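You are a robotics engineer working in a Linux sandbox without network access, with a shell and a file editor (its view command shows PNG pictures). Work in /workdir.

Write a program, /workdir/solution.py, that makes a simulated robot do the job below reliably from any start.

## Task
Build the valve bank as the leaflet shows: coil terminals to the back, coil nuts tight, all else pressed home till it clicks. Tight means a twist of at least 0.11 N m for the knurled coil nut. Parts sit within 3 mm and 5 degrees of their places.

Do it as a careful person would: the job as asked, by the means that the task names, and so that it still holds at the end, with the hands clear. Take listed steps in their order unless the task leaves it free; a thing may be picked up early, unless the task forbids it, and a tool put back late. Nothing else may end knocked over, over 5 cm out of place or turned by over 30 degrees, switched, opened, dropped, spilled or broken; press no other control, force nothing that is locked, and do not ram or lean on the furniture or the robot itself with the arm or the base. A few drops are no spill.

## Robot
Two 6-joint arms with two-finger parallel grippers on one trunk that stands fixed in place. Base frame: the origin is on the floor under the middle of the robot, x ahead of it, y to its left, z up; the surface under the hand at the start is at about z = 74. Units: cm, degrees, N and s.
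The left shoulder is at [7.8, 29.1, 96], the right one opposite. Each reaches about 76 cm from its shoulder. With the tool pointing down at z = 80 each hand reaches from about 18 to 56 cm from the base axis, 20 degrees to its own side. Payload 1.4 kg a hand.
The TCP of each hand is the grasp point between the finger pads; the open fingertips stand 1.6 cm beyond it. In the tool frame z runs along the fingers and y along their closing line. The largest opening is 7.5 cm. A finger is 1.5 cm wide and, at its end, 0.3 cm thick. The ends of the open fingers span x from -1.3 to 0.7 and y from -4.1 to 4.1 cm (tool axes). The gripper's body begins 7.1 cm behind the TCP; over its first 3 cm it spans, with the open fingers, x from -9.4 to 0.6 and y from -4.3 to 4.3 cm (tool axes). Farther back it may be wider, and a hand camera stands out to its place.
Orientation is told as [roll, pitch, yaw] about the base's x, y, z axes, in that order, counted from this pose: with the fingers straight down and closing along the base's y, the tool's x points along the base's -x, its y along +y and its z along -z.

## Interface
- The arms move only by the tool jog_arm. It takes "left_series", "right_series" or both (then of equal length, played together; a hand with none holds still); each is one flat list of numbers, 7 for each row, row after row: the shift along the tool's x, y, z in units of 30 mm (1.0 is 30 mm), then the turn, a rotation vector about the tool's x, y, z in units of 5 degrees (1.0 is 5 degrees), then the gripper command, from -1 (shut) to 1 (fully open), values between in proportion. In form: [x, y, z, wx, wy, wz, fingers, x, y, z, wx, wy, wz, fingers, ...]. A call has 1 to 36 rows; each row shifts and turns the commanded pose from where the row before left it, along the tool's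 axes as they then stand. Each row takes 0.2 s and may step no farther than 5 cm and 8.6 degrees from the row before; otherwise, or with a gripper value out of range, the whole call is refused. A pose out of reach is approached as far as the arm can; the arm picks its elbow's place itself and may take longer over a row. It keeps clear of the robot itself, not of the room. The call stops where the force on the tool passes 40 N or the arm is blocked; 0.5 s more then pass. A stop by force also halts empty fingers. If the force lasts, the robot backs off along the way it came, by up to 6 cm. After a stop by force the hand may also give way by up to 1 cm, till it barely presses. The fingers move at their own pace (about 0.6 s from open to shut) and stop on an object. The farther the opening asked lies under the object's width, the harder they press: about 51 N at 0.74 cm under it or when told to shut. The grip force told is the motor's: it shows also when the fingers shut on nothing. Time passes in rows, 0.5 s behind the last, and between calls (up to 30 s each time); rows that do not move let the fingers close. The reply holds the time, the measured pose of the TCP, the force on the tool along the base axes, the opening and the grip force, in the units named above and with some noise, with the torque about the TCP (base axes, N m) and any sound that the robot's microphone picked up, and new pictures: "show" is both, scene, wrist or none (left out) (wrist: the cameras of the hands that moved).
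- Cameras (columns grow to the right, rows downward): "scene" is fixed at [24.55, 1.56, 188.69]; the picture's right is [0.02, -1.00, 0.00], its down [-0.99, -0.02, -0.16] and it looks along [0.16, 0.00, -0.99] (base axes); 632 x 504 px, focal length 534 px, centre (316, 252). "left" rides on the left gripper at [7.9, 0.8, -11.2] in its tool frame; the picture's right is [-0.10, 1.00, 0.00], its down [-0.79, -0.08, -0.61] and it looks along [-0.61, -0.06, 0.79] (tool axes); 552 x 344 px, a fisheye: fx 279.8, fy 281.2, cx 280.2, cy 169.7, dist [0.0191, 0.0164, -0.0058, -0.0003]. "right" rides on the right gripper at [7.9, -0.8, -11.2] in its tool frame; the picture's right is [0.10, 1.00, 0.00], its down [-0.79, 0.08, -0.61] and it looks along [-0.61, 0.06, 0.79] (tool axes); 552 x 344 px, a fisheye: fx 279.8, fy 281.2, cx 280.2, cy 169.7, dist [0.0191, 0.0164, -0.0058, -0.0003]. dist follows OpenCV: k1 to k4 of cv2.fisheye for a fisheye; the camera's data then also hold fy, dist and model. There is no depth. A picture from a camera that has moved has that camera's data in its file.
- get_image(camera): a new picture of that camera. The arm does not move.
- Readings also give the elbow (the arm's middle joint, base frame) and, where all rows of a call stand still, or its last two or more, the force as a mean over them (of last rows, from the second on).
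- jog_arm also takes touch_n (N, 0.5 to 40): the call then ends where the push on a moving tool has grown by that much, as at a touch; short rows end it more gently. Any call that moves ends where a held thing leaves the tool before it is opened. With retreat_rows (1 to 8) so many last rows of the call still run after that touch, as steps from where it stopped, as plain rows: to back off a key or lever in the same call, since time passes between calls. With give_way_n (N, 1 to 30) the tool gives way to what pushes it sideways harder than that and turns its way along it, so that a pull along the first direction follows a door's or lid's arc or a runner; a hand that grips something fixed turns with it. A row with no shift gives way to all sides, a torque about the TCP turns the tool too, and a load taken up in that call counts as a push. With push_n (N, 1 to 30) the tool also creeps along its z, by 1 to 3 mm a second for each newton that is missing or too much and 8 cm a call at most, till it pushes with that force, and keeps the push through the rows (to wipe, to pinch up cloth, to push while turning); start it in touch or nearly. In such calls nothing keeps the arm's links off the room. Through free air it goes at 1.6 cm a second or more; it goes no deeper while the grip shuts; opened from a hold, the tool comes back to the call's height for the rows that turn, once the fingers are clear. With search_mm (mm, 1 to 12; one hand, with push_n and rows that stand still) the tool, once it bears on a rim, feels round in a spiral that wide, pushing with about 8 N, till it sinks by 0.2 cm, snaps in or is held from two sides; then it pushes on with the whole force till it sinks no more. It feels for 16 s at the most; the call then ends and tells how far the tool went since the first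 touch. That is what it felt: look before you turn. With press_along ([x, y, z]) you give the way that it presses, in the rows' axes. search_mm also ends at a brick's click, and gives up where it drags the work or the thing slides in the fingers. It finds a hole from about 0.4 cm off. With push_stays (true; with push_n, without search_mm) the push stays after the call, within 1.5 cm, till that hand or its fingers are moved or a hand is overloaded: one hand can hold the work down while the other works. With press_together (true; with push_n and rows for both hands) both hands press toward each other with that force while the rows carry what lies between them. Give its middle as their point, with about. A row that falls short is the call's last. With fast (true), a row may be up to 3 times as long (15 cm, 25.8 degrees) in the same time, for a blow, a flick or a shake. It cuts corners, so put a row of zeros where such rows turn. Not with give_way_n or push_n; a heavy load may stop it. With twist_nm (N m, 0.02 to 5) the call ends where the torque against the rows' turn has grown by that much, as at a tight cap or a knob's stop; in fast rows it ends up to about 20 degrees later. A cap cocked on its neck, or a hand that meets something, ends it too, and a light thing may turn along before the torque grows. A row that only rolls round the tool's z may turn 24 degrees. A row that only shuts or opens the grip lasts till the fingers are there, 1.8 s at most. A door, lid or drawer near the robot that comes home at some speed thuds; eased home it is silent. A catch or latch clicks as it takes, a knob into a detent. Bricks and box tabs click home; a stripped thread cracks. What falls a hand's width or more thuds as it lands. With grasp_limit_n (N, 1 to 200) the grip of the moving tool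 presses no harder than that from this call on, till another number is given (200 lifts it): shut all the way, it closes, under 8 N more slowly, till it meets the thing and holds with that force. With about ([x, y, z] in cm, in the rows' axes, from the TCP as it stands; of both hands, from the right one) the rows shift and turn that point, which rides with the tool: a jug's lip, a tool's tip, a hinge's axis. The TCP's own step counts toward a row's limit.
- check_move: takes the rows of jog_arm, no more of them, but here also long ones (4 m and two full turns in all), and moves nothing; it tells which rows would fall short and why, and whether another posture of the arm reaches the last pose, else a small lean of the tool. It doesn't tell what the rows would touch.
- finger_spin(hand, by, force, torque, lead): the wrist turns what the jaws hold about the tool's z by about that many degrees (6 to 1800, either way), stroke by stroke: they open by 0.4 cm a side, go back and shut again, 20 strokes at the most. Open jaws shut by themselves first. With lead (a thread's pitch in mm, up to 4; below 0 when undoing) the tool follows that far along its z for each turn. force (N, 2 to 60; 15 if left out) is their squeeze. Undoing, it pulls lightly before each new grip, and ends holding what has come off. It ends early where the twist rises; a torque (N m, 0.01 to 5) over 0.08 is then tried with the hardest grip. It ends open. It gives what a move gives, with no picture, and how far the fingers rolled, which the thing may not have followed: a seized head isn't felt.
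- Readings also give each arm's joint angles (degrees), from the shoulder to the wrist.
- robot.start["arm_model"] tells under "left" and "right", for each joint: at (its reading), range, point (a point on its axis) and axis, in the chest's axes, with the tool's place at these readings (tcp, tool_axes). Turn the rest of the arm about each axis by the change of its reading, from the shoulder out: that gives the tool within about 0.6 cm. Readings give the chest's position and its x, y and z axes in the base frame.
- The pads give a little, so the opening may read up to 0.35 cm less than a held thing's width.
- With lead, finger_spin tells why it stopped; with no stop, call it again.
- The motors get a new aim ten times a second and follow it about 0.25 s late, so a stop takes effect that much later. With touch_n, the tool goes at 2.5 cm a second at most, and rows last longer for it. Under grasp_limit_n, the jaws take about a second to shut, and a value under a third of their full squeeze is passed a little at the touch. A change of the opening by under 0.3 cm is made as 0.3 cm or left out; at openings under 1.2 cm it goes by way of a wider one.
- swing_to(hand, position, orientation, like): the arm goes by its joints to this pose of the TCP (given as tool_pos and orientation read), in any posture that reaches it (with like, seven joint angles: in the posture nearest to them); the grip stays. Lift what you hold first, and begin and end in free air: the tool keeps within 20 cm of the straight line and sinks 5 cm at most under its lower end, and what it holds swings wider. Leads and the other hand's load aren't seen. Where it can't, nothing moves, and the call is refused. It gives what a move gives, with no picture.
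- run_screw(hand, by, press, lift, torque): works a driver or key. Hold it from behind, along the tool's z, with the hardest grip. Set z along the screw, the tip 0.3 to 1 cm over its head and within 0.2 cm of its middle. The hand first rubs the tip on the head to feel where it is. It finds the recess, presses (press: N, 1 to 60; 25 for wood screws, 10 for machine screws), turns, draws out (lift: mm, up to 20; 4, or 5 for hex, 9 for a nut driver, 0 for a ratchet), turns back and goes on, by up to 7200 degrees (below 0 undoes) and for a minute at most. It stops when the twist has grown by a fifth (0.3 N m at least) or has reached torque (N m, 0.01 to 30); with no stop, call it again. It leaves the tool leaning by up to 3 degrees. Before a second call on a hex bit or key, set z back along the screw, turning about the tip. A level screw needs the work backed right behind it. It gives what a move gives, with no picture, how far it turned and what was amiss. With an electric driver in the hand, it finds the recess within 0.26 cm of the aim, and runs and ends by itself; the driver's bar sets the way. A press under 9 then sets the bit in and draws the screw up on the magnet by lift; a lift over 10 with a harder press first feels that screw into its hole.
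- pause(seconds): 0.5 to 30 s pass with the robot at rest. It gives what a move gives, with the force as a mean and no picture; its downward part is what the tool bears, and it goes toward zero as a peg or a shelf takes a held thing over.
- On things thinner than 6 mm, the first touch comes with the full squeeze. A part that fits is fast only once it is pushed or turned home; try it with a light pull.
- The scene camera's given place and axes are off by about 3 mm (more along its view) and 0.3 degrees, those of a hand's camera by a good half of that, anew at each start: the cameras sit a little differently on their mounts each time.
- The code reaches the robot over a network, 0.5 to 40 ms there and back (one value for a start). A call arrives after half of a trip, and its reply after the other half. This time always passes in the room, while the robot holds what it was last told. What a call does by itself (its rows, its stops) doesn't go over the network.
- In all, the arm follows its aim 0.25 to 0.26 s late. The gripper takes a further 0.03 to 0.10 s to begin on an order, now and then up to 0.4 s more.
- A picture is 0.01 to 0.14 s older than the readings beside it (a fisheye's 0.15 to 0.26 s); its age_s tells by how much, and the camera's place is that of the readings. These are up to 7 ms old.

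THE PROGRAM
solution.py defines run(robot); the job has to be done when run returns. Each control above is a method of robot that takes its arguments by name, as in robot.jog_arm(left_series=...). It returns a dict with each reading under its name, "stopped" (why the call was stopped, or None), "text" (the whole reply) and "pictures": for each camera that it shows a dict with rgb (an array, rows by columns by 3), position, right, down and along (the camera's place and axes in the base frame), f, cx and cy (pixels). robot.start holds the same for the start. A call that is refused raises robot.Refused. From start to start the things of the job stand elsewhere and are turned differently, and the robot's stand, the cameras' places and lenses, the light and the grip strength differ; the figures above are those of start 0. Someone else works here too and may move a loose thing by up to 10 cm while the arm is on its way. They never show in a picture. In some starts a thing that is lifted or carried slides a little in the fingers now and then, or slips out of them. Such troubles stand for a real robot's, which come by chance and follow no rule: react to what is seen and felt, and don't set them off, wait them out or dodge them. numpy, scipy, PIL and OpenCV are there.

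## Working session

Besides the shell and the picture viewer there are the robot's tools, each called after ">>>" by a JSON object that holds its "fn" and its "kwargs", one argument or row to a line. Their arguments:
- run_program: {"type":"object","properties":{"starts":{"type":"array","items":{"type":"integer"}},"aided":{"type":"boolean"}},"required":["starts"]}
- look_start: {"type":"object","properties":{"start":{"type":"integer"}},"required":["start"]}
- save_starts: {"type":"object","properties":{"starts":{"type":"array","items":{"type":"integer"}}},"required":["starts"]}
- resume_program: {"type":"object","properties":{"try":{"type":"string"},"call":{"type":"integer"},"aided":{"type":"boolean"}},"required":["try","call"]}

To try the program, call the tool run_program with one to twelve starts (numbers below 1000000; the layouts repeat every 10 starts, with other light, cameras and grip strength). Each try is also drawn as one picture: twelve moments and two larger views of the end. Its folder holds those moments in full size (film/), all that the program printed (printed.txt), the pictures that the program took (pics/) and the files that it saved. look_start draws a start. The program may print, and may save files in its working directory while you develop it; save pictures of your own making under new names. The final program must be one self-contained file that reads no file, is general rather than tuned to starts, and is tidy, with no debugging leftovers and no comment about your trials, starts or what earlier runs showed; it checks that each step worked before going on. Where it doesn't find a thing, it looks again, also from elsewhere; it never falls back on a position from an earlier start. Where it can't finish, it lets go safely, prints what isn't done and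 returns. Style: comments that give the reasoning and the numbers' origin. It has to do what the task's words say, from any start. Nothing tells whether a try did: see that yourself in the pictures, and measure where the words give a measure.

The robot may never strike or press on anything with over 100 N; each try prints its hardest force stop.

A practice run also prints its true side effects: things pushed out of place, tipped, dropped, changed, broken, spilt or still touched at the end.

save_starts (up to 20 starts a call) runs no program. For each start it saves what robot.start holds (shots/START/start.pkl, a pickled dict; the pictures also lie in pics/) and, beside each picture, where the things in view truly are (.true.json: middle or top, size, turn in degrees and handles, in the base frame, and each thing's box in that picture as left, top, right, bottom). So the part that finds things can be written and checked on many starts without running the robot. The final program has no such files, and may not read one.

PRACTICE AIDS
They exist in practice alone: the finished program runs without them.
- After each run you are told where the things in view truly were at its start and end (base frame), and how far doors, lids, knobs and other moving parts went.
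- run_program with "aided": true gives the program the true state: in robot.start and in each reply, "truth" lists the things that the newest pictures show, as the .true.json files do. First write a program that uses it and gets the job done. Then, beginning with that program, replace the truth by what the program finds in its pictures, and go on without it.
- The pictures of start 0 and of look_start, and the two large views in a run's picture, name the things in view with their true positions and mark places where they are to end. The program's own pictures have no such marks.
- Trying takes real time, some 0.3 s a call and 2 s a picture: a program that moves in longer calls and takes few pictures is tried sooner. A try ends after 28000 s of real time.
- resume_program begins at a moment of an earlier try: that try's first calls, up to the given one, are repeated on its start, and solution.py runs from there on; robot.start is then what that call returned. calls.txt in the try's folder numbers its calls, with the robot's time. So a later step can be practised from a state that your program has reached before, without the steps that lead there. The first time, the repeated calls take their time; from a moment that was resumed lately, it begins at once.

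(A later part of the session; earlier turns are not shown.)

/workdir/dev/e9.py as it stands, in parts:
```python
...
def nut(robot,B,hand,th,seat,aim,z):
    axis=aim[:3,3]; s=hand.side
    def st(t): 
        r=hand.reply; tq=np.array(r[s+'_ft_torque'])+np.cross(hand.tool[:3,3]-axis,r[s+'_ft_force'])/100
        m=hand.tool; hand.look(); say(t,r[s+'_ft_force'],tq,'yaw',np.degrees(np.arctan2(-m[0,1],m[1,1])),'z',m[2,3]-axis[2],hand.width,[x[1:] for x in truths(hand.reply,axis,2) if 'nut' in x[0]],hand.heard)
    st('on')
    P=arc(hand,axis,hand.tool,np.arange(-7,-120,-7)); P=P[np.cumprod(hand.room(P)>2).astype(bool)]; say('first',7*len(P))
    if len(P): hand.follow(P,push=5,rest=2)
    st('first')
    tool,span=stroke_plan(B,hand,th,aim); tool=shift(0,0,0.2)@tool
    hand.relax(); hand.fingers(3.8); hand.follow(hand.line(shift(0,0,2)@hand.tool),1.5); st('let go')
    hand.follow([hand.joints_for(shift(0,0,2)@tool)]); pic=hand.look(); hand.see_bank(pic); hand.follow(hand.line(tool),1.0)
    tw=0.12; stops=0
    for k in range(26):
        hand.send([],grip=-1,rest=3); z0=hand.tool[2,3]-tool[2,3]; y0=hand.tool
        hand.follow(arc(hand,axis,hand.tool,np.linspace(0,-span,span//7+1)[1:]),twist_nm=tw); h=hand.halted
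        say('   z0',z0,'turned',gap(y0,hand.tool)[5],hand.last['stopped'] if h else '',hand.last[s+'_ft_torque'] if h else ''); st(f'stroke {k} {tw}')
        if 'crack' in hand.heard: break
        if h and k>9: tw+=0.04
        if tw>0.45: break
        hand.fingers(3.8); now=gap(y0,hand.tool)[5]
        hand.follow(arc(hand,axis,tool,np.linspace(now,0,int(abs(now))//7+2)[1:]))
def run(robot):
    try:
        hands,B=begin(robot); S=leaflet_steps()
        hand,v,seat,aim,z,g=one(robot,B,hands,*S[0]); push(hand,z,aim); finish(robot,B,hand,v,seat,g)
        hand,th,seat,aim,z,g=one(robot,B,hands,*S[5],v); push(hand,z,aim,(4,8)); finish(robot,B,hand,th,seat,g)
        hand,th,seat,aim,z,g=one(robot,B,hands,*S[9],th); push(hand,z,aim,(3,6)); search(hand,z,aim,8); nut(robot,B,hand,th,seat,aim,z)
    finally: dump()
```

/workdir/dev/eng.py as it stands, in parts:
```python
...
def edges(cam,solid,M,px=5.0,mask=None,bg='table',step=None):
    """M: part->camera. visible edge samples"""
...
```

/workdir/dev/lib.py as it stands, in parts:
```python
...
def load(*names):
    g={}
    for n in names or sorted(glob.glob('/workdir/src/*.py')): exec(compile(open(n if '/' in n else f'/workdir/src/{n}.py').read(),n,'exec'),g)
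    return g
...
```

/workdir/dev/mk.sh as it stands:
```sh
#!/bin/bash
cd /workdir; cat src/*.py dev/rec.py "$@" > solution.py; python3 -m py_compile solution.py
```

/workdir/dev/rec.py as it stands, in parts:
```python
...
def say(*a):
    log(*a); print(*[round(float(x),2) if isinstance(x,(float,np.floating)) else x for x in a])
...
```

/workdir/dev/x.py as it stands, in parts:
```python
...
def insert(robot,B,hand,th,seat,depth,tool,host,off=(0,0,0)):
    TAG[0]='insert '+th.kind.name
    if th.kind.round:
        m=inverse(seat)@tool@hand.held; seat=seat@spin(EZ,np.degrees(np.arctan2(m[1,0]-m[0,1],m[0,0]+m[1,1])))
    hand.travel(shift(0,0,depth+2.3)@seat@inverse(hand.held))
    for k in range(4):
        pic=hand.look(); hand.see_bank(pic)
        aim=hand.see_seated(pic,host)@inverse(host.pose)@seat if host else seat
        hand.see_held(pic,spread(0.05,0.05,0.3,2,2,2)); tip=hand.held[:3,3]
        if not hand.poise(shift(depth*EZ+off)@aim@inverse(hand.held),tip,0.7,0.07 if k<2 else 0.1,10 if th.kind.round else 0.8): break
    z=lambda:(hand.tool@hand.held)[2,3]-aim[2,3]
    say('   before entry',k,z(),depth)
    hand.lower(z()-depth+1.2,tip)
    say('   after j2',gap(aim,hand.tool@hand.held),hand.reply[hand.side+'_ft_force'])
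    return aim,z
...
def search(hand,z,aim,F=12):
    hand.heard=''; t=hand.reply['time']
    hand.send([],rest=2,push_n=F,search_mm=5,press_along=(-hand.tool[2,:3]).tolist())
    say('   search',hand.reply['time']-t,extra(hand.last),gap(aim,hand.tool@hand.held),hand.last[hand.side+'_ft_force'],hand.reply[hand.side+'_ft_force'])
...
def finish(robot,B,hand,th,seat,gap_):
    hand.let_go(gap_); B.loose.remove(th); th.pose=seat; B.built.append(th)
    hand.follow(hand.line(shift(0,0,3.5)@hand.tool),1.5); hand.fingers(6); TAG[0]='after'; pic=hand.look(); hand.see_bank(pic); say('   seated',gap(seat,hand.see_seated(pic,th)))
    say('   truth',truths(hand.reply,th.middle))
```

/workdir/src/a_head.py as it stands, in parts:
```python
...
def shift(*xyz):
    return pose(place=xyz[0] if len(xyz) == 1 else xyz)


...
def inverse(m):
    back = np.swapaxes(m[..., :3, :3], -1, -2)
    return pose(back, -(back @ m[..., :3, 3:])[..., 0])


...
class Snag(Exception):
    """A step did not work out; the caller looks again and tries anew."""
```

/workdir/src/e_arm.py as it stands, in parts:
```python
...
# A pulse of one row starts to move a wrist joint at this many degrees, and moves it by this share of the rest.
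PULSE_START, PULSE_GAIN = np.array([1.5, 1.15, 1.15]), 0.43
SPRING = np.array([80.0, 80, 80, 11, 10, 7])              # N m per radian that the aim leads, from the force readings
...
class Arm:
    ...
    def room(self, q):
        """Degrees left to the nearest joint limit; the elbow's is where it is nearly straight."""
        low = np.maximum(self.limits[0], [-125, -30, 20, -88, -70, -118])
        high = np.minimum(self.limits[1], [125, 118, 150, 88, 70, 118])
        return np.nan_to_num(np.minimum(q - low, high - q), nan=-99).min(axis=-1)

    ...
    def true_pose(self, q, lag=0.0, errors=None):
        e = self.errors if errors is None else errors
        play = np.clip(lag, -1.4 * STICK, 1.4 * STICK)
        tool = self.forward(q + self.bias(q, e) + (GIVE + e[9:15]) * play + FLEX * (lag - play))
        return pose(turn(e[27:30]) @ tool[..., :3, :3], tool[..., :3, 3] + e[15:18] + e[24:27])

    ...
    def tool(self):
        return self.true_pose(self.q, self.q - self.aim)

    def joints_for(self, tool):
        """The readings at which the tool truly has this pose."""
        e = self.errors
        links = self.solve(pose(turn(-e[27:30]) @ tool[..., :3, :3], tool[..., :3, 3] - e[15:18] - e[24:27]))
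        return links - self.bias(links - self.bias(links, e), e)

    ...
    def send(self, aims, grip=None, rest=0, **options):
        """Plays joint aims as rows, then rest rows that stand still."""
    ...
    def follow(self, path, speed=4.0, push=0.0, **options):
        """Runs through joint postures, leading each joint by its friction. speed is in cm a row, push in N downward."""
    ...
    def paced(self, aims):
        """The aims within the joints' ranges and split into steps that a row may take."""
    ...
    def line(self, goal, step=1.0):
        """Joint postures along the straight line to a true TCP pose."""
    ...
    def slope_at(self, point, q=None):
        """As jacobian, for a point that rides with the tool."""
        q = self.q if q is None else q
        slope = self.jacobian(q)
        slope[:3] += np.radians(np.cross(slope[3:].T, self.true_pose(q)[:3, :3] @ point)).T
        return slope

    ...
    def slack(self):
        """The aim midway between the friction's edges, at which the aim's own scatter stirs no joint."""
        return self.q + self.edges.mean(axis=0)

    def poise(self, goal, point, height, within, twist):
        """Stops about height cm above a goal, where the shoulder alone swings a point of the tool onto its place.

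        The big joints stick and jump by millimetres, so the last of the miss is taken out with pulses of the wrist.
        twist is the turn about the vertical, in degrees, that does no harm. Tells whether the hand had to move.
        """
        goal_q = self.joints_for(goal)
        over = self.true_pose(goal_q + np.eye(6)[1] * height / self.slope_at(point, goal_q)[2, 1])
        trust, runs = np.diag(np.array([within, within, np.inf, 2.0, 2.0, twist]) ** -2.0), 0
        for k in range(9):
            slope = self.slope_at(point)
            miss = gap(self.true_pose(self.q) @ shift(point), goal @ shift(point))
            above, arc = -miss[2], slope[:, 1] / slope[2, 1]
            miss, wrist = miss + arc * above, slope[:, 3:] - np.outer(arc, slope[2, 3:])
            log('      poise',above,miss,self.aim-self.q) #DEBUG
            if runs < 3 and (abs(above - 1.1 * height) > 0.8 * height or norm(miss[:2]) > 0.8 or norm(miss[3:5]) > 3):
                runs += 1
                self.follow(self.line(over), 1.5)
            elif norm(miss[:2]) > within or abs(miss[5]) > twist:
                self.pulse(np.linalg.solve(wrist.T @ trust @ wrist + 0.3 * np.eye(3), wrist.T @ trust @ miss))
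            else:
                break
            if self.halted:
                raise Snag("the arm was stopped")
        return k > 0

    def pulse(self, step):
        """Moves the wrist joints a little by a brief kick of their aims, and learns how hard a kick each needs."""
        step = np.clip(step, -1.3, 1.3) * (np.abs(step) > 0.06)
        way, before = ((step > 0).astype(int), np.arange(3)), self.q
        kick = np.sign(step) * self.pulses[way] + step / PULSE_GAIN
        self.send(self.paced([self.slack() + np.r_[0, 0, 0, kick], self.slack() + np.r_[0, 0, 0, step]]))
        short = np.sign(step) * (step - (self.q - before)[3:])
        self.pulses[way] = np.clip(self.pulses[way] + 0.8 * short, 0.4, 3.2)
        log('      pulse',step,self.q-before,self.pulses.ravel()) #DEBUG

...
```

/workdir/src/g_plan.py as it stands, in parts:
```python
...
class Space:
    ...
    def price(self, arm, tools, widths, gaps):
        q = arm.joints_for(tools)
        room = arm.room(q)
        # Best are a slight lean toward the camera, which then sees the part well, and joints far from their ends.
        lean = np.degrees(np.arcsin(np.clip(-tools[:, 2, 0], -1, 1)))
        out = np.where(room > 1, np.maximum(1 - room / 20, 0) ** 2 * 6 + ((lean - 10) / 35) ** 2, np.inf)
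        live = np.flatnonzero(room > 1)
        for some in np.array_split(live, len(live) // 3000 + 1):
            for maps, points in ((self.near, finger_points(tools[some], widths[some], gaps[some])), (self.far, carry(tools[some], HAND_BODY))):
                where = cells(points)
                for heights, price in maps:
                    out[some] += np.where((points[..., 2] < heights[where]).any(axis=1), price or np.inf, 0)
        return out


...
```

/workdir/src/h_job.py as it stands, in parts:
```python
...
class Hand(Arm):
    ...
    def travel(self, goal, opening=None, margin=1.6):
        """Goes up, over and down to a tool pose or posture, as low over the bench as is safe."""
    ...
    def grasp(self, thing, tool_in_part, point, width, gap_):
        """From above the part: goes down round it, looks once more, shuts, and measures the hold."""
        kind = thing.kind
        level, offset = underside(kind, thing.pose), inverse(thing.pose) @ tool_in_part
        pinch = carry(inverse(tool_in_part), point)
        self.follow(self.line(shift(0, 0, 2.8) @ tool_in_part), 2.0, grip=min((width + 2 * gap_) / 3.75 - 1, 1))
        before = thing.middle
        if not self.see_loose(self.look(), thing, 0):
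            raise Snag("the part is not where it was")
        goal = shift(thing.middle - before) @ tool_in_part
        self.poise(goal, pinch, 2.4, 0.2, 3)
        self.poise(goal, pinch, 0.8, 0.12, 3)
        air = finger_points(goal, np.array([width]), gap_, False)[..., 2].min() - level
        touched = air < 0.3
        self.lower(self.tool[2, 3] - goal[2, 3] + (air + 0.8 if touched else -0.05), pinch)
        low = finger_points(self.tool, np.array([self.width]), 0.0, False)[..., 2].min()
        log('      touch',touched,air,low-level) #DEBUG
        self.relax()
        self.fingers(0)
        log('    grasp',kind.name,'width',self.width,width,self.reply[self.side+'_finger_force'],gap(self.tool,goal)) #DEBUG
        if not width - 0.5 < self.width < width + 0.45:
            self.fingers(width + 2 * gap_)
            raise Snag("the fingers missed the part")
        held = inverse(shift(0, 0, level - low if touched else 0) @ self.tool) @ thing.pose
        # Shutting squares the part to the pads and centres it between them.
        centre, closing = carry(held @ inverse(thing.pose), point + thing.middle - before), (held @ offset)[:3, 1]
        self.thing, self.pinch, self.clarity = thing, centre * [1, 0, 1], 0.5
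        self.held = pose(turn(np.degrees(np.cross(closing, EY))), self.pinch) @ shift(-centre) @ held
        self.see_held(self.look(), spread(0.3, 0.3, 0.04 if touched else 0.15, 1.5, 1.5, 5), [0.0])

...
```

View /workdir/runs/013_start2/film.png

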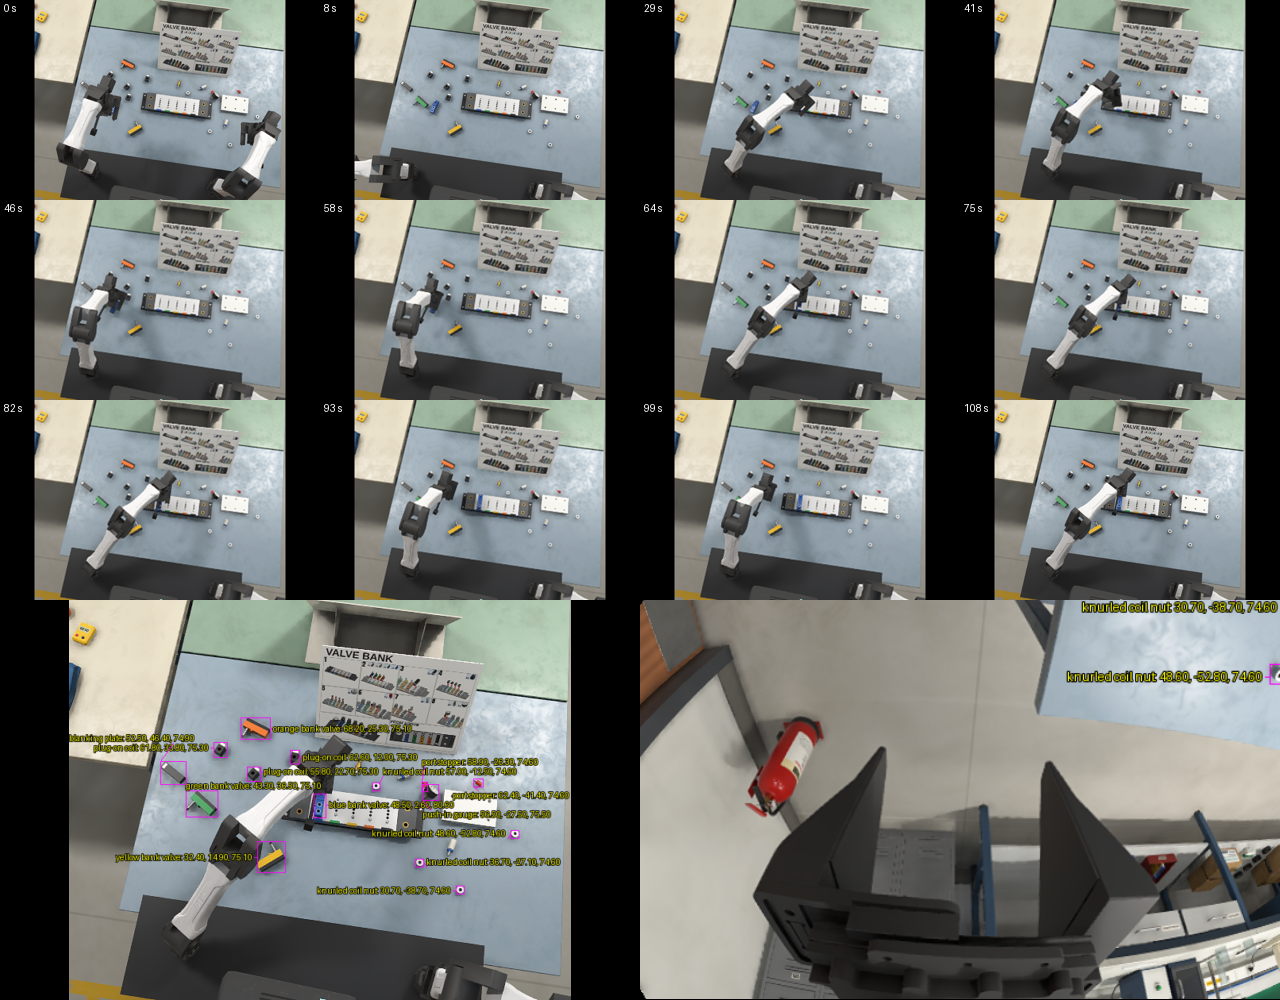

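```bash
cd /workdir; python3 - <<'E'
import pickle,numpy as np
np.set_printoptions(precision=2,suppress=True,linewidth=200)
for n in (1,2):
    R=pickle.load(open(f'runs/013_start{n}/rec.pkl','rb'))
    for r in R[3:]: print(r['tag'],r['t'],r['q'],np.degrees(np.arcsin(-r['tool'][2,0])).round(),r['tool'][:3,3])
E
grep -v "obs" runs/013_start1/log.txt | cut -c1-150 | sed -n '/look 6 /,/before entry/p;/===== nut/,$p' | grep -v "reset"
```

```text
pick blue valve 48.0 [-15.18  23.68 117.8   28.32   4.1  -32.01] 10.0 [37.26 20.55 80.33]
pick blue valve 50.7 [-15.1   26.39 118.41  25.62   4.09 -31.11] 10.0 [37.13 20.71 78.62]
pick blue valve 59.2 [-14.91  31.17 119.34  19.34   3.96 -30.89] 10.0 [37.57 20.68 75.76]
insert blue valve 66.9 [-24.57  65.27  37.98  65.51   3.54 -22.75] 10.0 [52.43  8.2  82.37]
insert blue valve 72.7 [-24.61  65.39  40.59  62.     2.19 -22.8 ] 10.0 [52.58  7.79 81.23]
after 87.1 [-24.5   68.97  28.89  71.11   2.2  -22.78] 9.0 [52.7   7.78 83.24]
pick coil 94.2 [ -9.    34.91 100.28  23.1   -1.17   0.82] 20.0 [48.2  23.16 80.28]
pick coil 96.5 [ -9.07  35.62 102.52  19.52  -2.01   3.72] 20.0 [48.05 23.09 78.93]
pick coil 104.8 [ -8.84  39.08 103.69  14.89  -1.61   3.92] 20.0 [48.13 23.44 76.34]
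insert coil 111.7 [-24.77  57.69  40.89  59.81   7.41 -22.11] 21.0 [55.25  8.04 87.94]
insert coil 116.2 [-24.94  56.7   47.93  53.24   7.4  -21.57] 22.0 [55.2   7.94 85.72]
insert coil 120.0 [-24.85  56.66  47.4   53.65   7.13 -21.8 ] 22.0 [55.3   7.91 85.97]
after 129.8 [-24.7   58.41  40.99  58.68   7.09 -21.76] 21.0 [55.54  7.88 87.33]
pick nut 136.2 [-42.49  51.78  69.28  43.09 -15.8   46.97] 20.0 [41.92 -4.4  80.21]
pick nut 138.5 [-42.81  52.58  71.37  38.5  -15.22  43.31] 20.0 [41.92 -4.64 78.77]
pick nut 149.7 [-42.94  55.36  73.5   33.93 -15.71  43.1 ] 20.0 [41.52 -4.69 75.74]
insert nut 156.4 [-24.68  57.99  40.18  60.1    5.88 -22.16] 21.0 [55.22  7.61 88.01]
insert nut 160.3 [-24.76  56.53  48.3   53.4    6.42 -21.47] 21.0 [54.86  7.89 85.46]
insert nut 165.1 [-24.77  56.51  48.6   53.59   6.48 -21.7 ] 21.0 [54.78  7.86 85.51]
insert nut 187.1 [-24.97  52.92  56.41  46.72   7.31 -21.81] 23.0 [54.86  7.96 85.23]
insert nut 192.2 [-20.74  69.95  22.59  74.42 -22.58  62.8 ] 23.0 [55.83  8.43 85.23]
pick blue valve 46.5 [ -2.31  30.13 107.74  32.9   -4.22  11.37] 10.0 [41.54 27.86 80.31]
pick blue valve 49.1 [ -2.38  32.91 108.26  29.27  -3.7    8.8 ] 10.0 [41.69 27.72 78.52]
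pick blue valve 59.0 [ -2.39  36.84 109.6   24.06  -3.7    8.8 ] 10.0 [41.64 27.75 75.74]
insert blue valve 65.4 [-31.93  59.33  50.22  61.89   3.51 -33.31] 10.0 [47.28  2.07 82.27]
insert blue valve 69.5 [-31.89  59.43  53.72  57.4    3.63 -33.3 ] 11.0 [47.45  2.05 80.73]
after 82.5 [-31.88  58.66  51.51  61.58   4.02 -33.3 ] 10.0 [47.09  2.4  82.3 ]
pick coil 88.7 [-11.22  36.94  97.12  26.57  -0.93  -3.8 ] 19.0 [48.2  20.58 80.29]
pick coil 91.0 [-11.    37.71  98.92  23.    -2.5    0.53] 20.0 [48.28 20.58 79.11]
pick coil 99.7 [-11.1   41.53  99.48  18.99  -2.21   0.58] 20.0 [48.36 20.61 76.38]
insert coil 106.0 [-31.42  57.45  40.24  66.01   7.41 -32.16] 19.0 [50.6   1.97 88.45]
    look 6 insert blue valve 66.9
      held 0 0.0 0.76 591 [ 0.02 -0.   -0.02 -0.05  0.03  0.  ]
      poise 2.48 [ 0.42 -0.83  0.   -1.76 -2.26 -0.3 ] [-0.05 -0.06  0.13 -0.03 -0.16 -0.  ]
      poise 0.13 [ 0.14 -0.3   0.   -0.3  -0.42 -0.35] [-0.54 -2.02  0.52 -1.44 -0.93 -0.83]
      poise 1.1 [-0.65  0.17  0.    0.39  0.9   0.06] [-0.43 -1.93  0.46 -0.9  -0.82  0.62]
      pulse [ 1.3  -0.35 -0.12] [ 0.12 -0.02  0.1   2.11 -0.46  0.01] [1.5  1.06 1.04 0.85 1.14 1.15]
      poise 1.03 [ 0.26 -0.2   0.   -0.08 -1.22  0.04] [-0.15 -0.21 -0.31 -0.95  0.13 -0.2 ]
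      pulse [-0.72 -0.21 -0.08] [ 0.06 -0.01 -0.4  -1.18 -0.09 -0.05] [1.13 1.15 1.06 0.85 1.14 1.15]
      poise 1.24 [-0.36  0.06  0.    0.57 -0.03 -0.05] [-0.1  -0.21  0.19  0.33 -0.1  -0.1 ]
      pulse [ 0.77 -0.28 -0.  ] [-0.03 -0.06  0.12  0.79 -0.12 -0.  ] [1.13 1.27 1.06 0.84 1.14 1.15]
      poise 1.23 [ 0.03 -0.04  0.    0.33 -0.84 -0.  ] [-0.01 -0.16 -0.33 -0.15 -0.14 -0.07]
    look 7 insert blue valve 72.7
      held 0 0.0 0.79 591 [ 0.01 -0.    0.   -0.06 -0.26 -0.01]
      poise 1.22 [ 0.01 -0.01  0.    0.41 -0.54  0.02] [-0.06 -0.23 -0.2  -0.13  0.01 -0.08]
   before entry 1 2.0 0.8
===== nut
    look 16 pick nut 136.2
      find nut 2.47 [0. 0. 0.] 0
   seen True
    look 17 pick nut 138.5
      poise 2.92 [ 0.32 -0.81  0.   -2.03 -2.26 -0.28] [-0.11 -0.35  0.12  0.08  0.09  0.13]
      poise 2.31 [ 0.03 -0.2   0.   -0.37 -0.49 -0.24] [-0.54 -2.08  1.11 -2.15  0.1  -0.91]
      pulse [-0.39 -0.34  0.08] [ 0.09  0.03  0.16 -1.   -0.34  0.15] [0.4  1.27 1.21 1.11 1.21 1.  ]
      poise 2.29 [-0.2   0.06  0.    0.44 -0.05 -0.08] [-0.16 -0.44 -0.04  0.31  0.02 -0.11]
      pulse [ 0.43 -0.23  0.  ] [ 0.04  0.02  0.01  0.59 -0.14 -0.03] [0.4  1.35 1.21 0.98 1.21 1.  ]
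      poise 2.22 [-0.02 -0.11  0.    0.16 -0.55 -0.12] [-0.12 -0.42  0.11 -0.46 -0.07 -0.01]
      poise 2.22 [-0.02 -0.11  0.    0.16 -0.55 -0.12] [-0.12 -0.42  0.11 -0.46 -0.07 -0.01]
      poise 0.92 [-0.17  0.03  0.    0.07  0.36 -0.07] [-0.42  1.36  0.07 -1.14  0.72 -0.03]
      pulse [ 0.33 -0.27 -0.06] [ 0.15 -0.1  -0.02  0.08 -0.29 -0.08] [0.4  1.33 1.19 1.18 1.21 1.  ]
      poise 1.02 [-0.17 -0.01  0.    0.22  0.08 -0.22] [-0.22 -0.29  0.13 -0.05  0.05 -0.02]
      pulse [ 0.27 -0.36  0.  ] [ 0.06 -0.    0.    0.02 -0.31 -0.02] [0.4  1.37 1.19 1.37 1.21 1.  ]
      poise 1.02 [-0.13  0.02  0.    0.42 -0.15 -0.21] [-0.13 -0.39  0.11 -0.05 -0.02 -0.02]
      pulse [ 0.25 -0.21  0.  ] [ 0.   -0.02  0.02 -0.01 -0.17 -0.  ] [0.4  1.4  1.19 1.58 1.21 1.  ]
      poise 1.03 [-0.08  0.05  0.    0.54 -0.27 -0.16] [-0.07 -0.37  0.1  -0.04 -0.01 -0.04]
      touch True 0.16 0.01
    grasp nut width 1.97 2.05 57.3 [-0.02 -0.04  0.12  0.4  -0.45 -0.17]
    look 18 pick nut 149.7
      held 0 0.0 0.61 109 [ 0.03 -0.06  0.   -0.72 -0.04  0.  ]
    look 19 insert nut 156.4
      held 0 0.0 0.52 110 [-0.01 -0.   -0.06  0.02  0.94 -0.02]
      poise 2.44 [ 0.26  0.1   0.   -0.77 -2.68 -0.05] [-0.02 -0.28  0.85 -0.04  0.06  0.15]
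      poise 0.33 [ 0.05 -0.08  0.   -0.42 -0.39  0.42] [ 0.03 -2.83  1.77 -2.34  0.86  0.41]
      pulse [-0.18 -0.15 -0.08] [-0.07 -0.15  0.46 -1.01 -0.1  -0.08] [0.4  1.44 1.19 1.58 1.21 1.  ]
      poise 0.31 [-0.16  0.13  0.    0.    0.21  0.45] [ 0.   -0.28 -0.31  0.56 -0.02 -0.04]
      pulse [0.48 0.16 0.  ] [-0.06  0.04  0.04  0.53  0.22  0.02] [0.4  1.44 1.19 1.53 1.16 1.  ]
      poise 0.22 [ 0.05  0.01  0.   -0.41 -0.15  0.45] [-0.01 -0.47  0.11 -0.33 -0.04 -0.06]
    look 20 insert nut 160.3
      held 0 0.0 0.64 107 [-0.01 -0.   -0.01  0.02  0.51 -0.01]
      poise 0.39 [-0.07  0.07  0.   -0.31 -0.67  0.39] [-0.09 -0.44  0.16 -0.26  0.02 -0.05]
      pulse [ 0.2  0.1 -0. ] [ 0.01  0.04 -0.05  0.07  0.08 -0.  ] [0.4  1.44 1.19 1.64 1.17 1.  ]
      poise 0.38 [-0.07  0.03  0.   -0.39 -0.68  0.35] [-0.09 -0.47  0.2  -0.14  0.05 -0.04]
      pulse [ 0.17 -0.   -0.  ] [-0.02 -0.08  0.13  0.51 -0.   -0.  ] [0.4  1.44 1.19 1.37 1.17 1.  ]
      poise 0.34 [ 0.18 -0.07  0.   -0.62 -1.15  0.37] [-0.05 -0.35  0.02 -0.61  0.03 -0.04]
      pulse [-0.44  0.   -0.08] [ 0.07 -0.01  0.01 -0.07 -0.09 -0.06] [0.7  1.44 1.2  1.37 1.17 1.  ]
      poise 0.34 [ 0.14 -0.09  0.   -0.5  -1.14  0.27] [-0.14 -0.42  0.14 -0.65  0.11 -0.06]
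      pulse [-0.38 -0.   -0.07] [ 0.02  0.02  0.08 -0.34 -0.01 -0.17] [0.74 1.44 1.12 1.37 1.17 1.  ]
      poise 0.3 [ 0.03 -0.04  0.   -0.31 -0.9   0.1 ] [-0.09 -0.45  0.07 -0.32  0.04  0.06]
    look 21 insert nut 165.1
      held 0 0.0 0.63 100 [-0.   -0.   -0.01  0.01  0.14 -0.  ]
      poise 0.23 [ 0.05 -0.05  0.   -0.4  -1.04  0.14] [ 0.01 -0.44  0.03 -0.29 -0.05 -0.04]
   before entry 2 0.81 0.6
   after j2 [ 0.11  0.15  0.63  0.41  0.75 -0.01] [-1.5, -0.2, 3.6]
   push 3 [ 0.23  0.05  0.59  0.2   0.35 -0.05] [1.0, -0.9, 8.2] 1.96 
   push 6 [ 0.2  -0.04  0.61  0.22  0.3  -0.06] [0.4, 0.1, 10.0] 1.96 
   push [(3, 0.59, 8.2), (6, 0.61, 10.0)] 
   !! ['the left tool went since the first touch: [-0.03, 0.02, -0.06]']
   search 17.5 ['the left tool went since the first touch: [-0.03, 0.02, -0.06]'] [ 0.1   0.08  0.53 -0.1  -1.86  0.09] [3.3, -2.7, 8.2] [0.2, -0.1, 2
    look 22 insert nut 187.1
on [0.2, -0.1, 2.1] [0.1  0.03 0.  ] yaw -0.23 z 2.31 1.96 [([55.9, 7.7, 84.2], -113.0, 1)] 
first 84
    look 23 insert nut 192.2
first [-5.0, 2.0, 5.7] [0.   0.03 0.13] yaw -84.07 z 2.61 1.96 [([55.9, 7.7, 84.2], 163.0, 0)] 
stroke (np.float64(10.903114770299293), np.int64(194), np.int64(12), 9) [-0.77  0.    0.64 -0.65  0.    1.    0.    0.   -0.64  0.   -0.77  1.94]
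```

View /workdir/v/m.png

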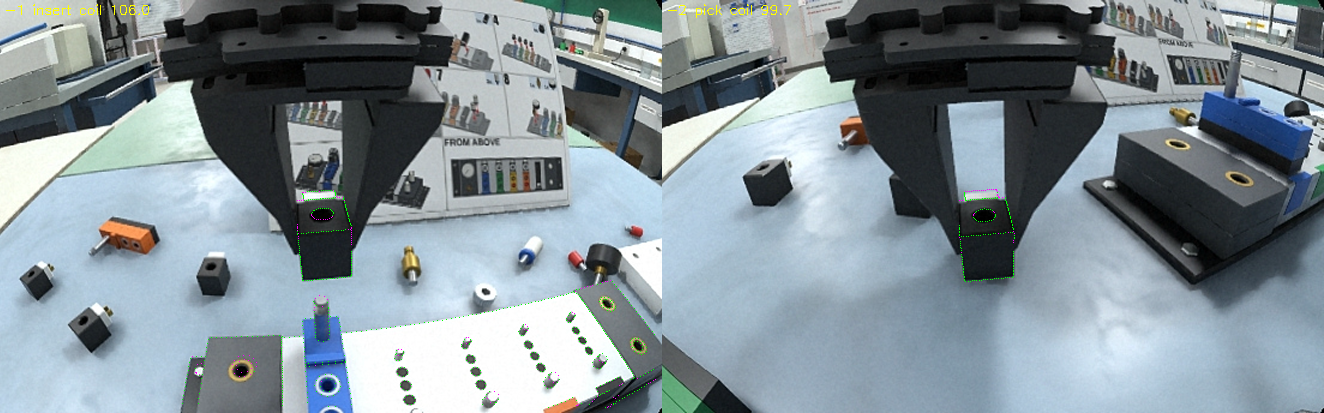

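```bash
cd /workdir; python3 - <<'E'
def rep(a,b,n=1):
    global s
    assert s.count(a)>=1,a
    s=s.replace(a,b)
s=open('src/e_arm.py').read()
rep("np.array([1.5, 1.15, 1.15]), 0.43","np.array([1.6, 1.25, 1.15]), np.array([0.68, 0.45, 0.45])")
rep("self.pulses[way] + 0.8 * short, 0.4, 3.2","self.pulses[way] + 0.55 * short, 0.7, 3.2")
rep("""        goal_q = self.joints_for(goal)
        over = self.true_pose(goal_q + np.eye(6)[1] * height / self.slope_at(point, goal_q)[2, 1])
        trust,""","""        over = self.over(goal, point, height)
        trust,""")
rep("self.follow(self.line(over), 1.5)","self.follow(self.line(over), 1.0, rest=3)")
rep("""    def poise(self,""","""    def over(self, goal, point, height):
        \"\"\"The pose from which the shoulder alone swings a point of the tool down by height cm to the goal.\"\"\"
        q = self.joints_for(goal)
        if self.room(q) < -3:
            raise Snag("out of reach")
        return self.true_pose(q + np.eye(6)[1] * height / self.slope_at(point, q)[2, 1])

    def poise(self,""")
open('src/e_arm.py','w').write(s)
s=open('src/g_plan.py').read()
rep("""        out = np.where(room > 1, np.maximum(1 - room / 20, 0) ** 2 * 6 + ((lean - 10) / 35) ** 2, np.inf)
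""","""        # A nearly straight elbow magnifies the aim's scatter and the friction in the force reading.
        out = np.maximum(1 - room / 15, 0) ** 2 * 4 + np.maximum(60 - q[:, 2], 0) ** 2 / 220 + ((lean - 10) / 30) ** 2
        out = np.where(room > 1, out, np.inf)
""")
open('src/g_plan.py','w').write(s)
s=open('src/h_job.py').read()
rep("self.poise(goal, pinch, 2.4, 0.2, 3)","self.poise(shift(0, 0, 1.8) @ goal, pinch, 0.9, 0.3 * gap_ + 0.05, 3)")
rep("self.poise(goal, pinch, 0.8, 0.12, 3)","self.poise(goal, pinch, 0.8, 0.14, 3)")
open('src/h_job.py','w').write(s)
s=open('dev/x.py').read()
rep("hand.travel(shift(0,0,depth+2.3)@seat@inverse(hand.held))","hand.travel(hand.over(shift(0,0,depth)@seat@inverse(hand.held),hand.held[:3,3],2.3))")
rep("hand.follow(hand.line(shift(0,0,3.5)@hand.tool),1.5)","hand.follow(hand.line(hand.over(shift(0,0,1.5)@hand.tool,np.zeros(3),2)),1.5)")
open('dev/x.py','w').write(s)
s=open('dev/e9.py').read()
rep("hand.room(P)>2","(hand.room(P)>2)&(P[:,2]>35)")
rep("search(hand,z,aim,8); ","")
rep("    st('first')\n","    st('first'); z1=hand.tool[2,3]; a=hand.slack(); a[1]+=hand.edges[0,1]-2; hand.send(hand.paced([a]),rest=2); say('pull',hand.tool[2,3]-z1,hand.reply[s+'_ft_force']); st('pulled')\n")
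rep("hand.line(shift(0,0,2)@hand.tool)","hand.line(hand.over(hand.tool,np.zeros(3),2))")
open('dev/e9.py','w').write(s)
E
dev/mk.sh dev/x.py dev/e9.py
```

```text
(no output)
```

>>> {"fn": "run_program", "kwargs": {
  "starts": [1,2],
  "aided": true
}}

```text
start 1: the program ran to its end; ended at 539 s after 243 calls; force stops 0; side effects: none; picture: runs/014_start1/film.png
truly, at the start (base frame, cm): plug-on coil middle [51.1, 37.2, 75.3], turned -59.0 degrees; plug-on coil middle [49.6, 23.0, 75.3], turned -101.0 degrees; plug-on coil middle [51.2, 27.8, 75.3], turned -88.0 degrees; plug-on coil middle [57.3, 27.7, 75.3], turned -87.0 degrees; blue bank valve middle [38.6, 20.8, 77.0], turned -72.0 degrees; green bank valve middle [43.5, 48.5, 75.1], turned -34.0 degrees; yellow bank valve middle [66.5, 14.7, 75.1], turned -155.0 degrees; orange bank valve middle [57.2, 50.7, 75.1], turned 97.0 degrees; knurled coil nut middle [37.1, -31.8, 74.6], turned -110.0 degrees; knurled coil nut middle [42.1, -5.5, 74.6], turned 158.0 degrees; knurled coil nut middle [29.0, -10.7, 74.6], turned 91.0 degrees; knurled coil nut middle [67.6, -9.3, 74.6], turned 73.0 degrees; blanking plate middle [67.2, -2.7, 74.9], turned -137.0 degrees; port stopper middle [37.6, -46.0, 74.6], turned -17.0 degrees; port stopper middle [50.9, -27.1, 74.6], turned 141.0 degrees; push-in gauge middle [42.8, -16.8, 76.1], turned -178.0 degrees
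truly, at the end (base frame, cm): plug-on coil middle [51.1, 37.2, 75.3], turned -59.0 degrees; plug-on coil middle [56.6, 7.8, 81.8], turned -91.0 degrees; plug-on coil middle [51.2, 27.8, 75.3], turned -88.0 degrees; plug-on coil middle [57.3, 27.7, 75.3], turned -87.0 degrees; blue bank valve middle [53.5, 7.8, 80.7], turned -91.0 degrees; green bank valve middle [43.5, 48.5, 75.1], turned -34.0 degrees; yellow bank valve middle [66.5, 14.7, 75.1], turned -155.0 degrees; orange bank valve middle [57.2, 50.7, 75.1], turned 97.0 degrees; knurled coil nut middle [37.1, -31.8, 74.6], turned -110.0 degrees; knurled coil nut middle [55.9, 7.9, 83.7], turned -165.0 degrees; knurled coil nut middle [29.0, -10.7, 74.6], turned 91.0 degrees; knurled coil nut middle [67.6, -9.3, 74.6], turned 73.0 degrees; blanking plate middle [67.2, -2.7, 74.9], turned -137.0 degrees; port stopper middle [37.6, -46.0, 74.6], turned -17.0 degrees; port stopper middle [50.9, -27.1, 74.6], turned 141.0 degrees; push-in gauge middle [42.8, -16.8, 76.1], turned -178.0 degrees
4, 1.2, -0.6] [-0.01 -0.27  0.02] yaw -88.31 z 3.06 0.0 [([55.9, 7.6, 83.6], -111.0, 1)] 
   z0 0.22 turned -22.68 stopped in row 7 (left hand): the torque grew by the amount asked; the commanded pose is now the measured one [-0.04, -0.02, -0.05]
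stroke 13 0.12 [-1.4, 0.4, -1.1] [-0.01 -0.11  0.01] yaw 22.38 z 2.39 1.93 [([55.9, 7.7, 83.6], -134.0, 1)] 
   z0 0.18 turned -5.14 stopped in row 3 (left hand): the torque grew by the amount asked; the commanded pose is now the measured one [0.01, -0.02, -0.19]
stroke 14 0.16 [-0.7, 1.6, -0.7] [0.01 0.01 0.  ] yaw 40.38 z 2.34 1.93 [([55.9, 7.7, 83.6], -139.0, 1)] 
   z0 0.2 turned -7.3 stopped in row 3 (left hand): the torque grew by the amount asked; the commanded pose is now the measured one [-0.03, -0.05, -0.27]
stroke 15 0.2 [-1.0, 1.3, -1.5] [ 0.01 -0.01 -0.02] yaw 37.98 z 2.38 1.93 [([55.9, 7.6, 83.6], -146.0, 0)] 
   z0 -0.07 turned -4.22 stopped in row 3 (left hand): the torque grew by the amount asked; the commanded pose is now the measured one [0.02, -0.06, -0.23]
stroke 16 0.24000000000000002 [2.3, -0.4, 0.1] [ 0.03  0.13 -0.02] yaw 41.07 z 2.14 1.94 [([55.9, 7.7, 83.6], -145.0, 1)] 
   z0 0.36 turned -12.39 stopped in row 4 (left hand): the held thing left the tool; the commanded pose is now the measured one [-0.02, -0.02, -0.03]
stroke 17 0.28 [-4.2, 2.7, -1.4] [-0.13 -0.14  0.04] yaw 33.43 z 3.06 0.0 [([55.9, 7.5, 83.6], -145.0, 1)] 
   z0 -0.09 turned -23.75 stopped in row 8 (left hand): the torque grew by the amount asked; the commanded pose is now the measured one [0.05, -0.01, -0.12]
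stroke 18 0.32 [-1.2, 0.5, -0.7] [ 0.06 -0.07  0.01] yaw 21.62 z 2.14 1.93 [([55.9, 7.7, 83.6], -156.0, 1)] 
   z0 -0.07 turned -29.22 stopped in row 10 (left hand): the torque grew by the amount asked; the commanded pose is now the measured one [0.04, 0.01, -0.26]
stroke 19 0.36 [-0.9, 0.4, -0.2] [ 0.   -0.08  0.01] yaw 16.28 z 2.1 1.94 [([55.9, 7.7, 83.6], -161.0, 1)] 
   z0 0.01 turned -34.46 stopped in row 11 (left hand): the torque grew by the amount asked; the commanded pose is now the measured one [-0.02, 0.01, -0.2]
stroke 20 0.39999999999999997 [-0.9, -0.2, 0.4] [-0.01 -0.09 -0.01] yaw 11.08 z 2.18 1.93 [([55.9, 7.7, 83.6], -162.0, 1)] 
   z0 0.07 turned -122.26 stopped in row 35 (left hand): the held thing left the tool; the commanded pose is now the measured one [0.02, 0.05, -0.04]
stroke 21 0.43999999999999995 [-5.5, 1.7, -0.8] [-0.05 -0.17  0.03] yaw -76.8 z 2.93 0.0 [([55.9, 7.9, 83.7], -165.0, 4)]

start 2: the program ran to its end; ended at 618 s after 247 calls; force stops 0; side effects: none; picture: runs/014_start2/film.png
truly, at the start (base frame, cm): plug-on coil middle [61.8, 33.8, 75.3], turned -115.0 degrees; plug-on coil middle [49.8, 21.0, 75.3], turned -103.0 degrees; plug-on coil middle [55.8, 22.7, 75.3], turned -123.0 degrees; plug-on coil middle [62.6, 12.0, 75.3], turned -96.0 degrees; blue bank valve middle [42.7, 27.9, 77.0], turned -103.0 degrees; green bank valve middle [43.3, 36.5, 75.1], turned -28.0 degrees; yellow bank valve middle [32.4, 14.9, 75.1], turned -135.0 degrees; orange bank valve middle [68.2, 25.3, 75.1], turned -15.0 degrees; knurled coil nut middle [30.7, -38.7, 74.6], turned -94.0 degrees; knurled coil nut middle [57.0, -12.5, 74.6], turned 35.0 degrees; knurled coil nut middle [48.6, -52.8, 74.6], turned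 -153.0 degrees; knurled coil nut middle [36.7, -27.1, 74.6], turned -111.0 degrees; blanking plate middle [52.5, 46.4, 74.9], turned 150.0 degrees; port stopper middle [62.4, -41.4, 74.6], turned 57.0 degrees; port stopper middle [58.9, -26.3, 74.6], turned -145.0 degrees; push-in gauge middle [56.5, -27.5, 75.5], turned 102.0 degrees
truly, at the end (base frame, cm): plug-on coil middle [61.8, 33.8, 75.3], turned -115.0 degrees; plug-on coil middle [51.8, -2.5, 79.5], turned -122.0 degrees; plug-on coil middle [55.8, 22.7, 75.3], turned -123.0 degrees; plug-on coil middle [62.6, 12.0, 75.3], turned -96.0 degrees; blue bank valve middle [48.6, -1.4, 79.3], turned -91.0 degrees; green bank valve middle [43.3, 36.5, 75.1], turned -28.0 degrees; yellow bank valve middle [32.4, 14.9, 75.1], turned -135.0 degrees; orange bank valve middle [68.2, 25.3, 75.1], turned -15.0 degrees; knurled coil nut middle [30.7, -38.7, 74.6], turned -94.0 degrees; knurled coil nut middle [51.0, -4.8, 80.0], turned 54.0 degrees; knurled coil nut middle [48.6, -52.8, 74.6], turned -153.0 degrees; blanking plate middle [52.5, 46.4, 74.9], turned 150.0 degrees; port stopper middle [62.4, -41.4, 74.6], turned 57.0 degrees; port stopper middle [58.9, -26.3, 74.6], turned -145.0 degrees; push-in gauge middle [56.5, -27.5, 75.5], turned 102.0 degrees; supply nipple middle [61.9, -6.6, 74.9], turned -11.0 degrees
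-104.37  
stroke 5 0.12 [-5.5, -5.8, 0.4] [ 0.27 -0.15  0.02] yaw -13.63 z 3.45 0.0 [([50.9, 1.7, 84.2], 93.0, 9)] 
   z0 0.97 turned -104.38  
stroke 6 0.12 [-5.1, -5.8, -0.2] [ 0.27 -0.17  0.03] yaw -13.51 z 3.54 0.0 [([50.9, 1.5, 84.2], 84.0, 10)] 
   z0 0.79 turned -104.62  
stroke 7 0.12 [-4.7, -6.3, -1.0] [ 0.24 -0.17  0.04] yaw -13.75 z 3.11 0.0 [([50.9, 1.4, 84.2], 80.0, 11)] 
   z0 0.28 turned -104.39  
stroke 8 0.12 [-5.0, -6.1, -0.4] [ 0.18 -0.11  0.06] yaw -14.13 z 2.33 0.0 [] heard: pop
   z0 0.53 turned -104.33  
stroke 9 0.12 [-5.3, -5.3, -0.9] [ 0.19 -0.17  0.07] yaw -13.98 z 2.68 0.0 [] heard: pop
   z0 0.19 turned -104.66  
stroke 10 0.12 [-5.3, -5.9, -0.4] [ 0.2  -0.11  0.05] yaw -14.42 z 2.35 0.0 [] heard: pop
   z0 0.54 turned -104.4  
stroke 11 0.12 [-6.1, -6.6, -1.3] [ 0.22 -0.14  0.02] yaw -14.03 z 2.57 0.0 [] heard: pop
   z0 0.18 turned -104.72  
stroke 12 0.12 [-5.9, -6.3, 0.0] [ 0.19 -0.11  0.05] yaw -14.33 z 2.25 0.0 [] heard: pop
   z0 0.32 turned -104.6  
stroke 13 0.12 [-4.4, -5.8, -0.9] [ 0.21 -0.09  0.08] yaw -14.26 z 2.38 0.0 [] heard: pop
   z0 0.41 turned -104.59  
stroke 14 0.12 [-5.2, -5.1, -0.2] [ 0.16 -0.16  0.09] yaw -14.24 z 2.56 0.0 [] heard: pop
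   z0 0.53 turned -104.46  
stroke 15 0.12 [-5.9, -6.0, -0.4] [ 0.19 -0.19  0.06] yaw -14.25 z 2.55 0.0 [] heard: pop
   z0 0.68 turned -104.67  
stroke 16 0.12 [-4.8, -7.5, -1.0] [ 0.29 -0.11  0.05] yaw -14.29 z 2.83 0.0 [] heard: pop
   z0 0.69 turned -104.66  
stroke 17 0.12 [-5.0, -5.8, 0.5] [ 0.19 -0.2   0.04] yaw -14.52 z 2.81 0.0 [] heard: pop
   z0 0.67 turned -104.78  
stroke 18 0.12 [-5.5, -5.9, -0.7] [ 0.19 -0.18  0.06] yaw -14.25 z 2.66 0.0 [] heard: pop
   z0 0.46 turned -104.5  
stroke 19 0.12 [-5.0, -6.4, -1.2] [ 0.2  -0.11  0.04] yaw -14.56 z 2.36 0.0 [] heard: pop
   z0 0.01 turned -104.58  
stroke 20 0.12 [-6.0, -6.1, -1.0] [ 0.17 -0.1   0.09] yaw -13.83 z 1.8 0.0 [] heard: pop
   z0 0.53 turned -104.57  
stroke 21 0.12 [-5.2, -6.1, 0.2] [ 0.23 -0.15  0.04] yaw -14.28 z 2.45 0.0 [] heard: pop
   z0 0.15 turned -104.85  
stroke 22 0.12 [-5.3, -7.1, 0.1] [ 0.19 -0.11  0.1 ] yaw -14.25 z 2.04 0.0 [] heard: pop
   z0 0.47 turned -104.68  
stroke 23 0.12 [-4.9, -6.0, -0.7] [ 0.2  -0.14  0.06] yaw -14.32 z 2.31 0.0 [] heard: pop
   z0 0.55 turned -104.75  
stroke 24 0.12 [-4.3, -5.7, 0.2] [ 0.16 -0.11  0.04] yaw -14.21 z 2.46 0.0 [] heard: pop
   z0 0.5 turned -104.67  
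stroke 25 0.12 [-5.6, -6.6, -0.3] [ 0.2  -0.14  0.1 ] yaw -14.28 z 2.29 0.0 [] heard: pop
```

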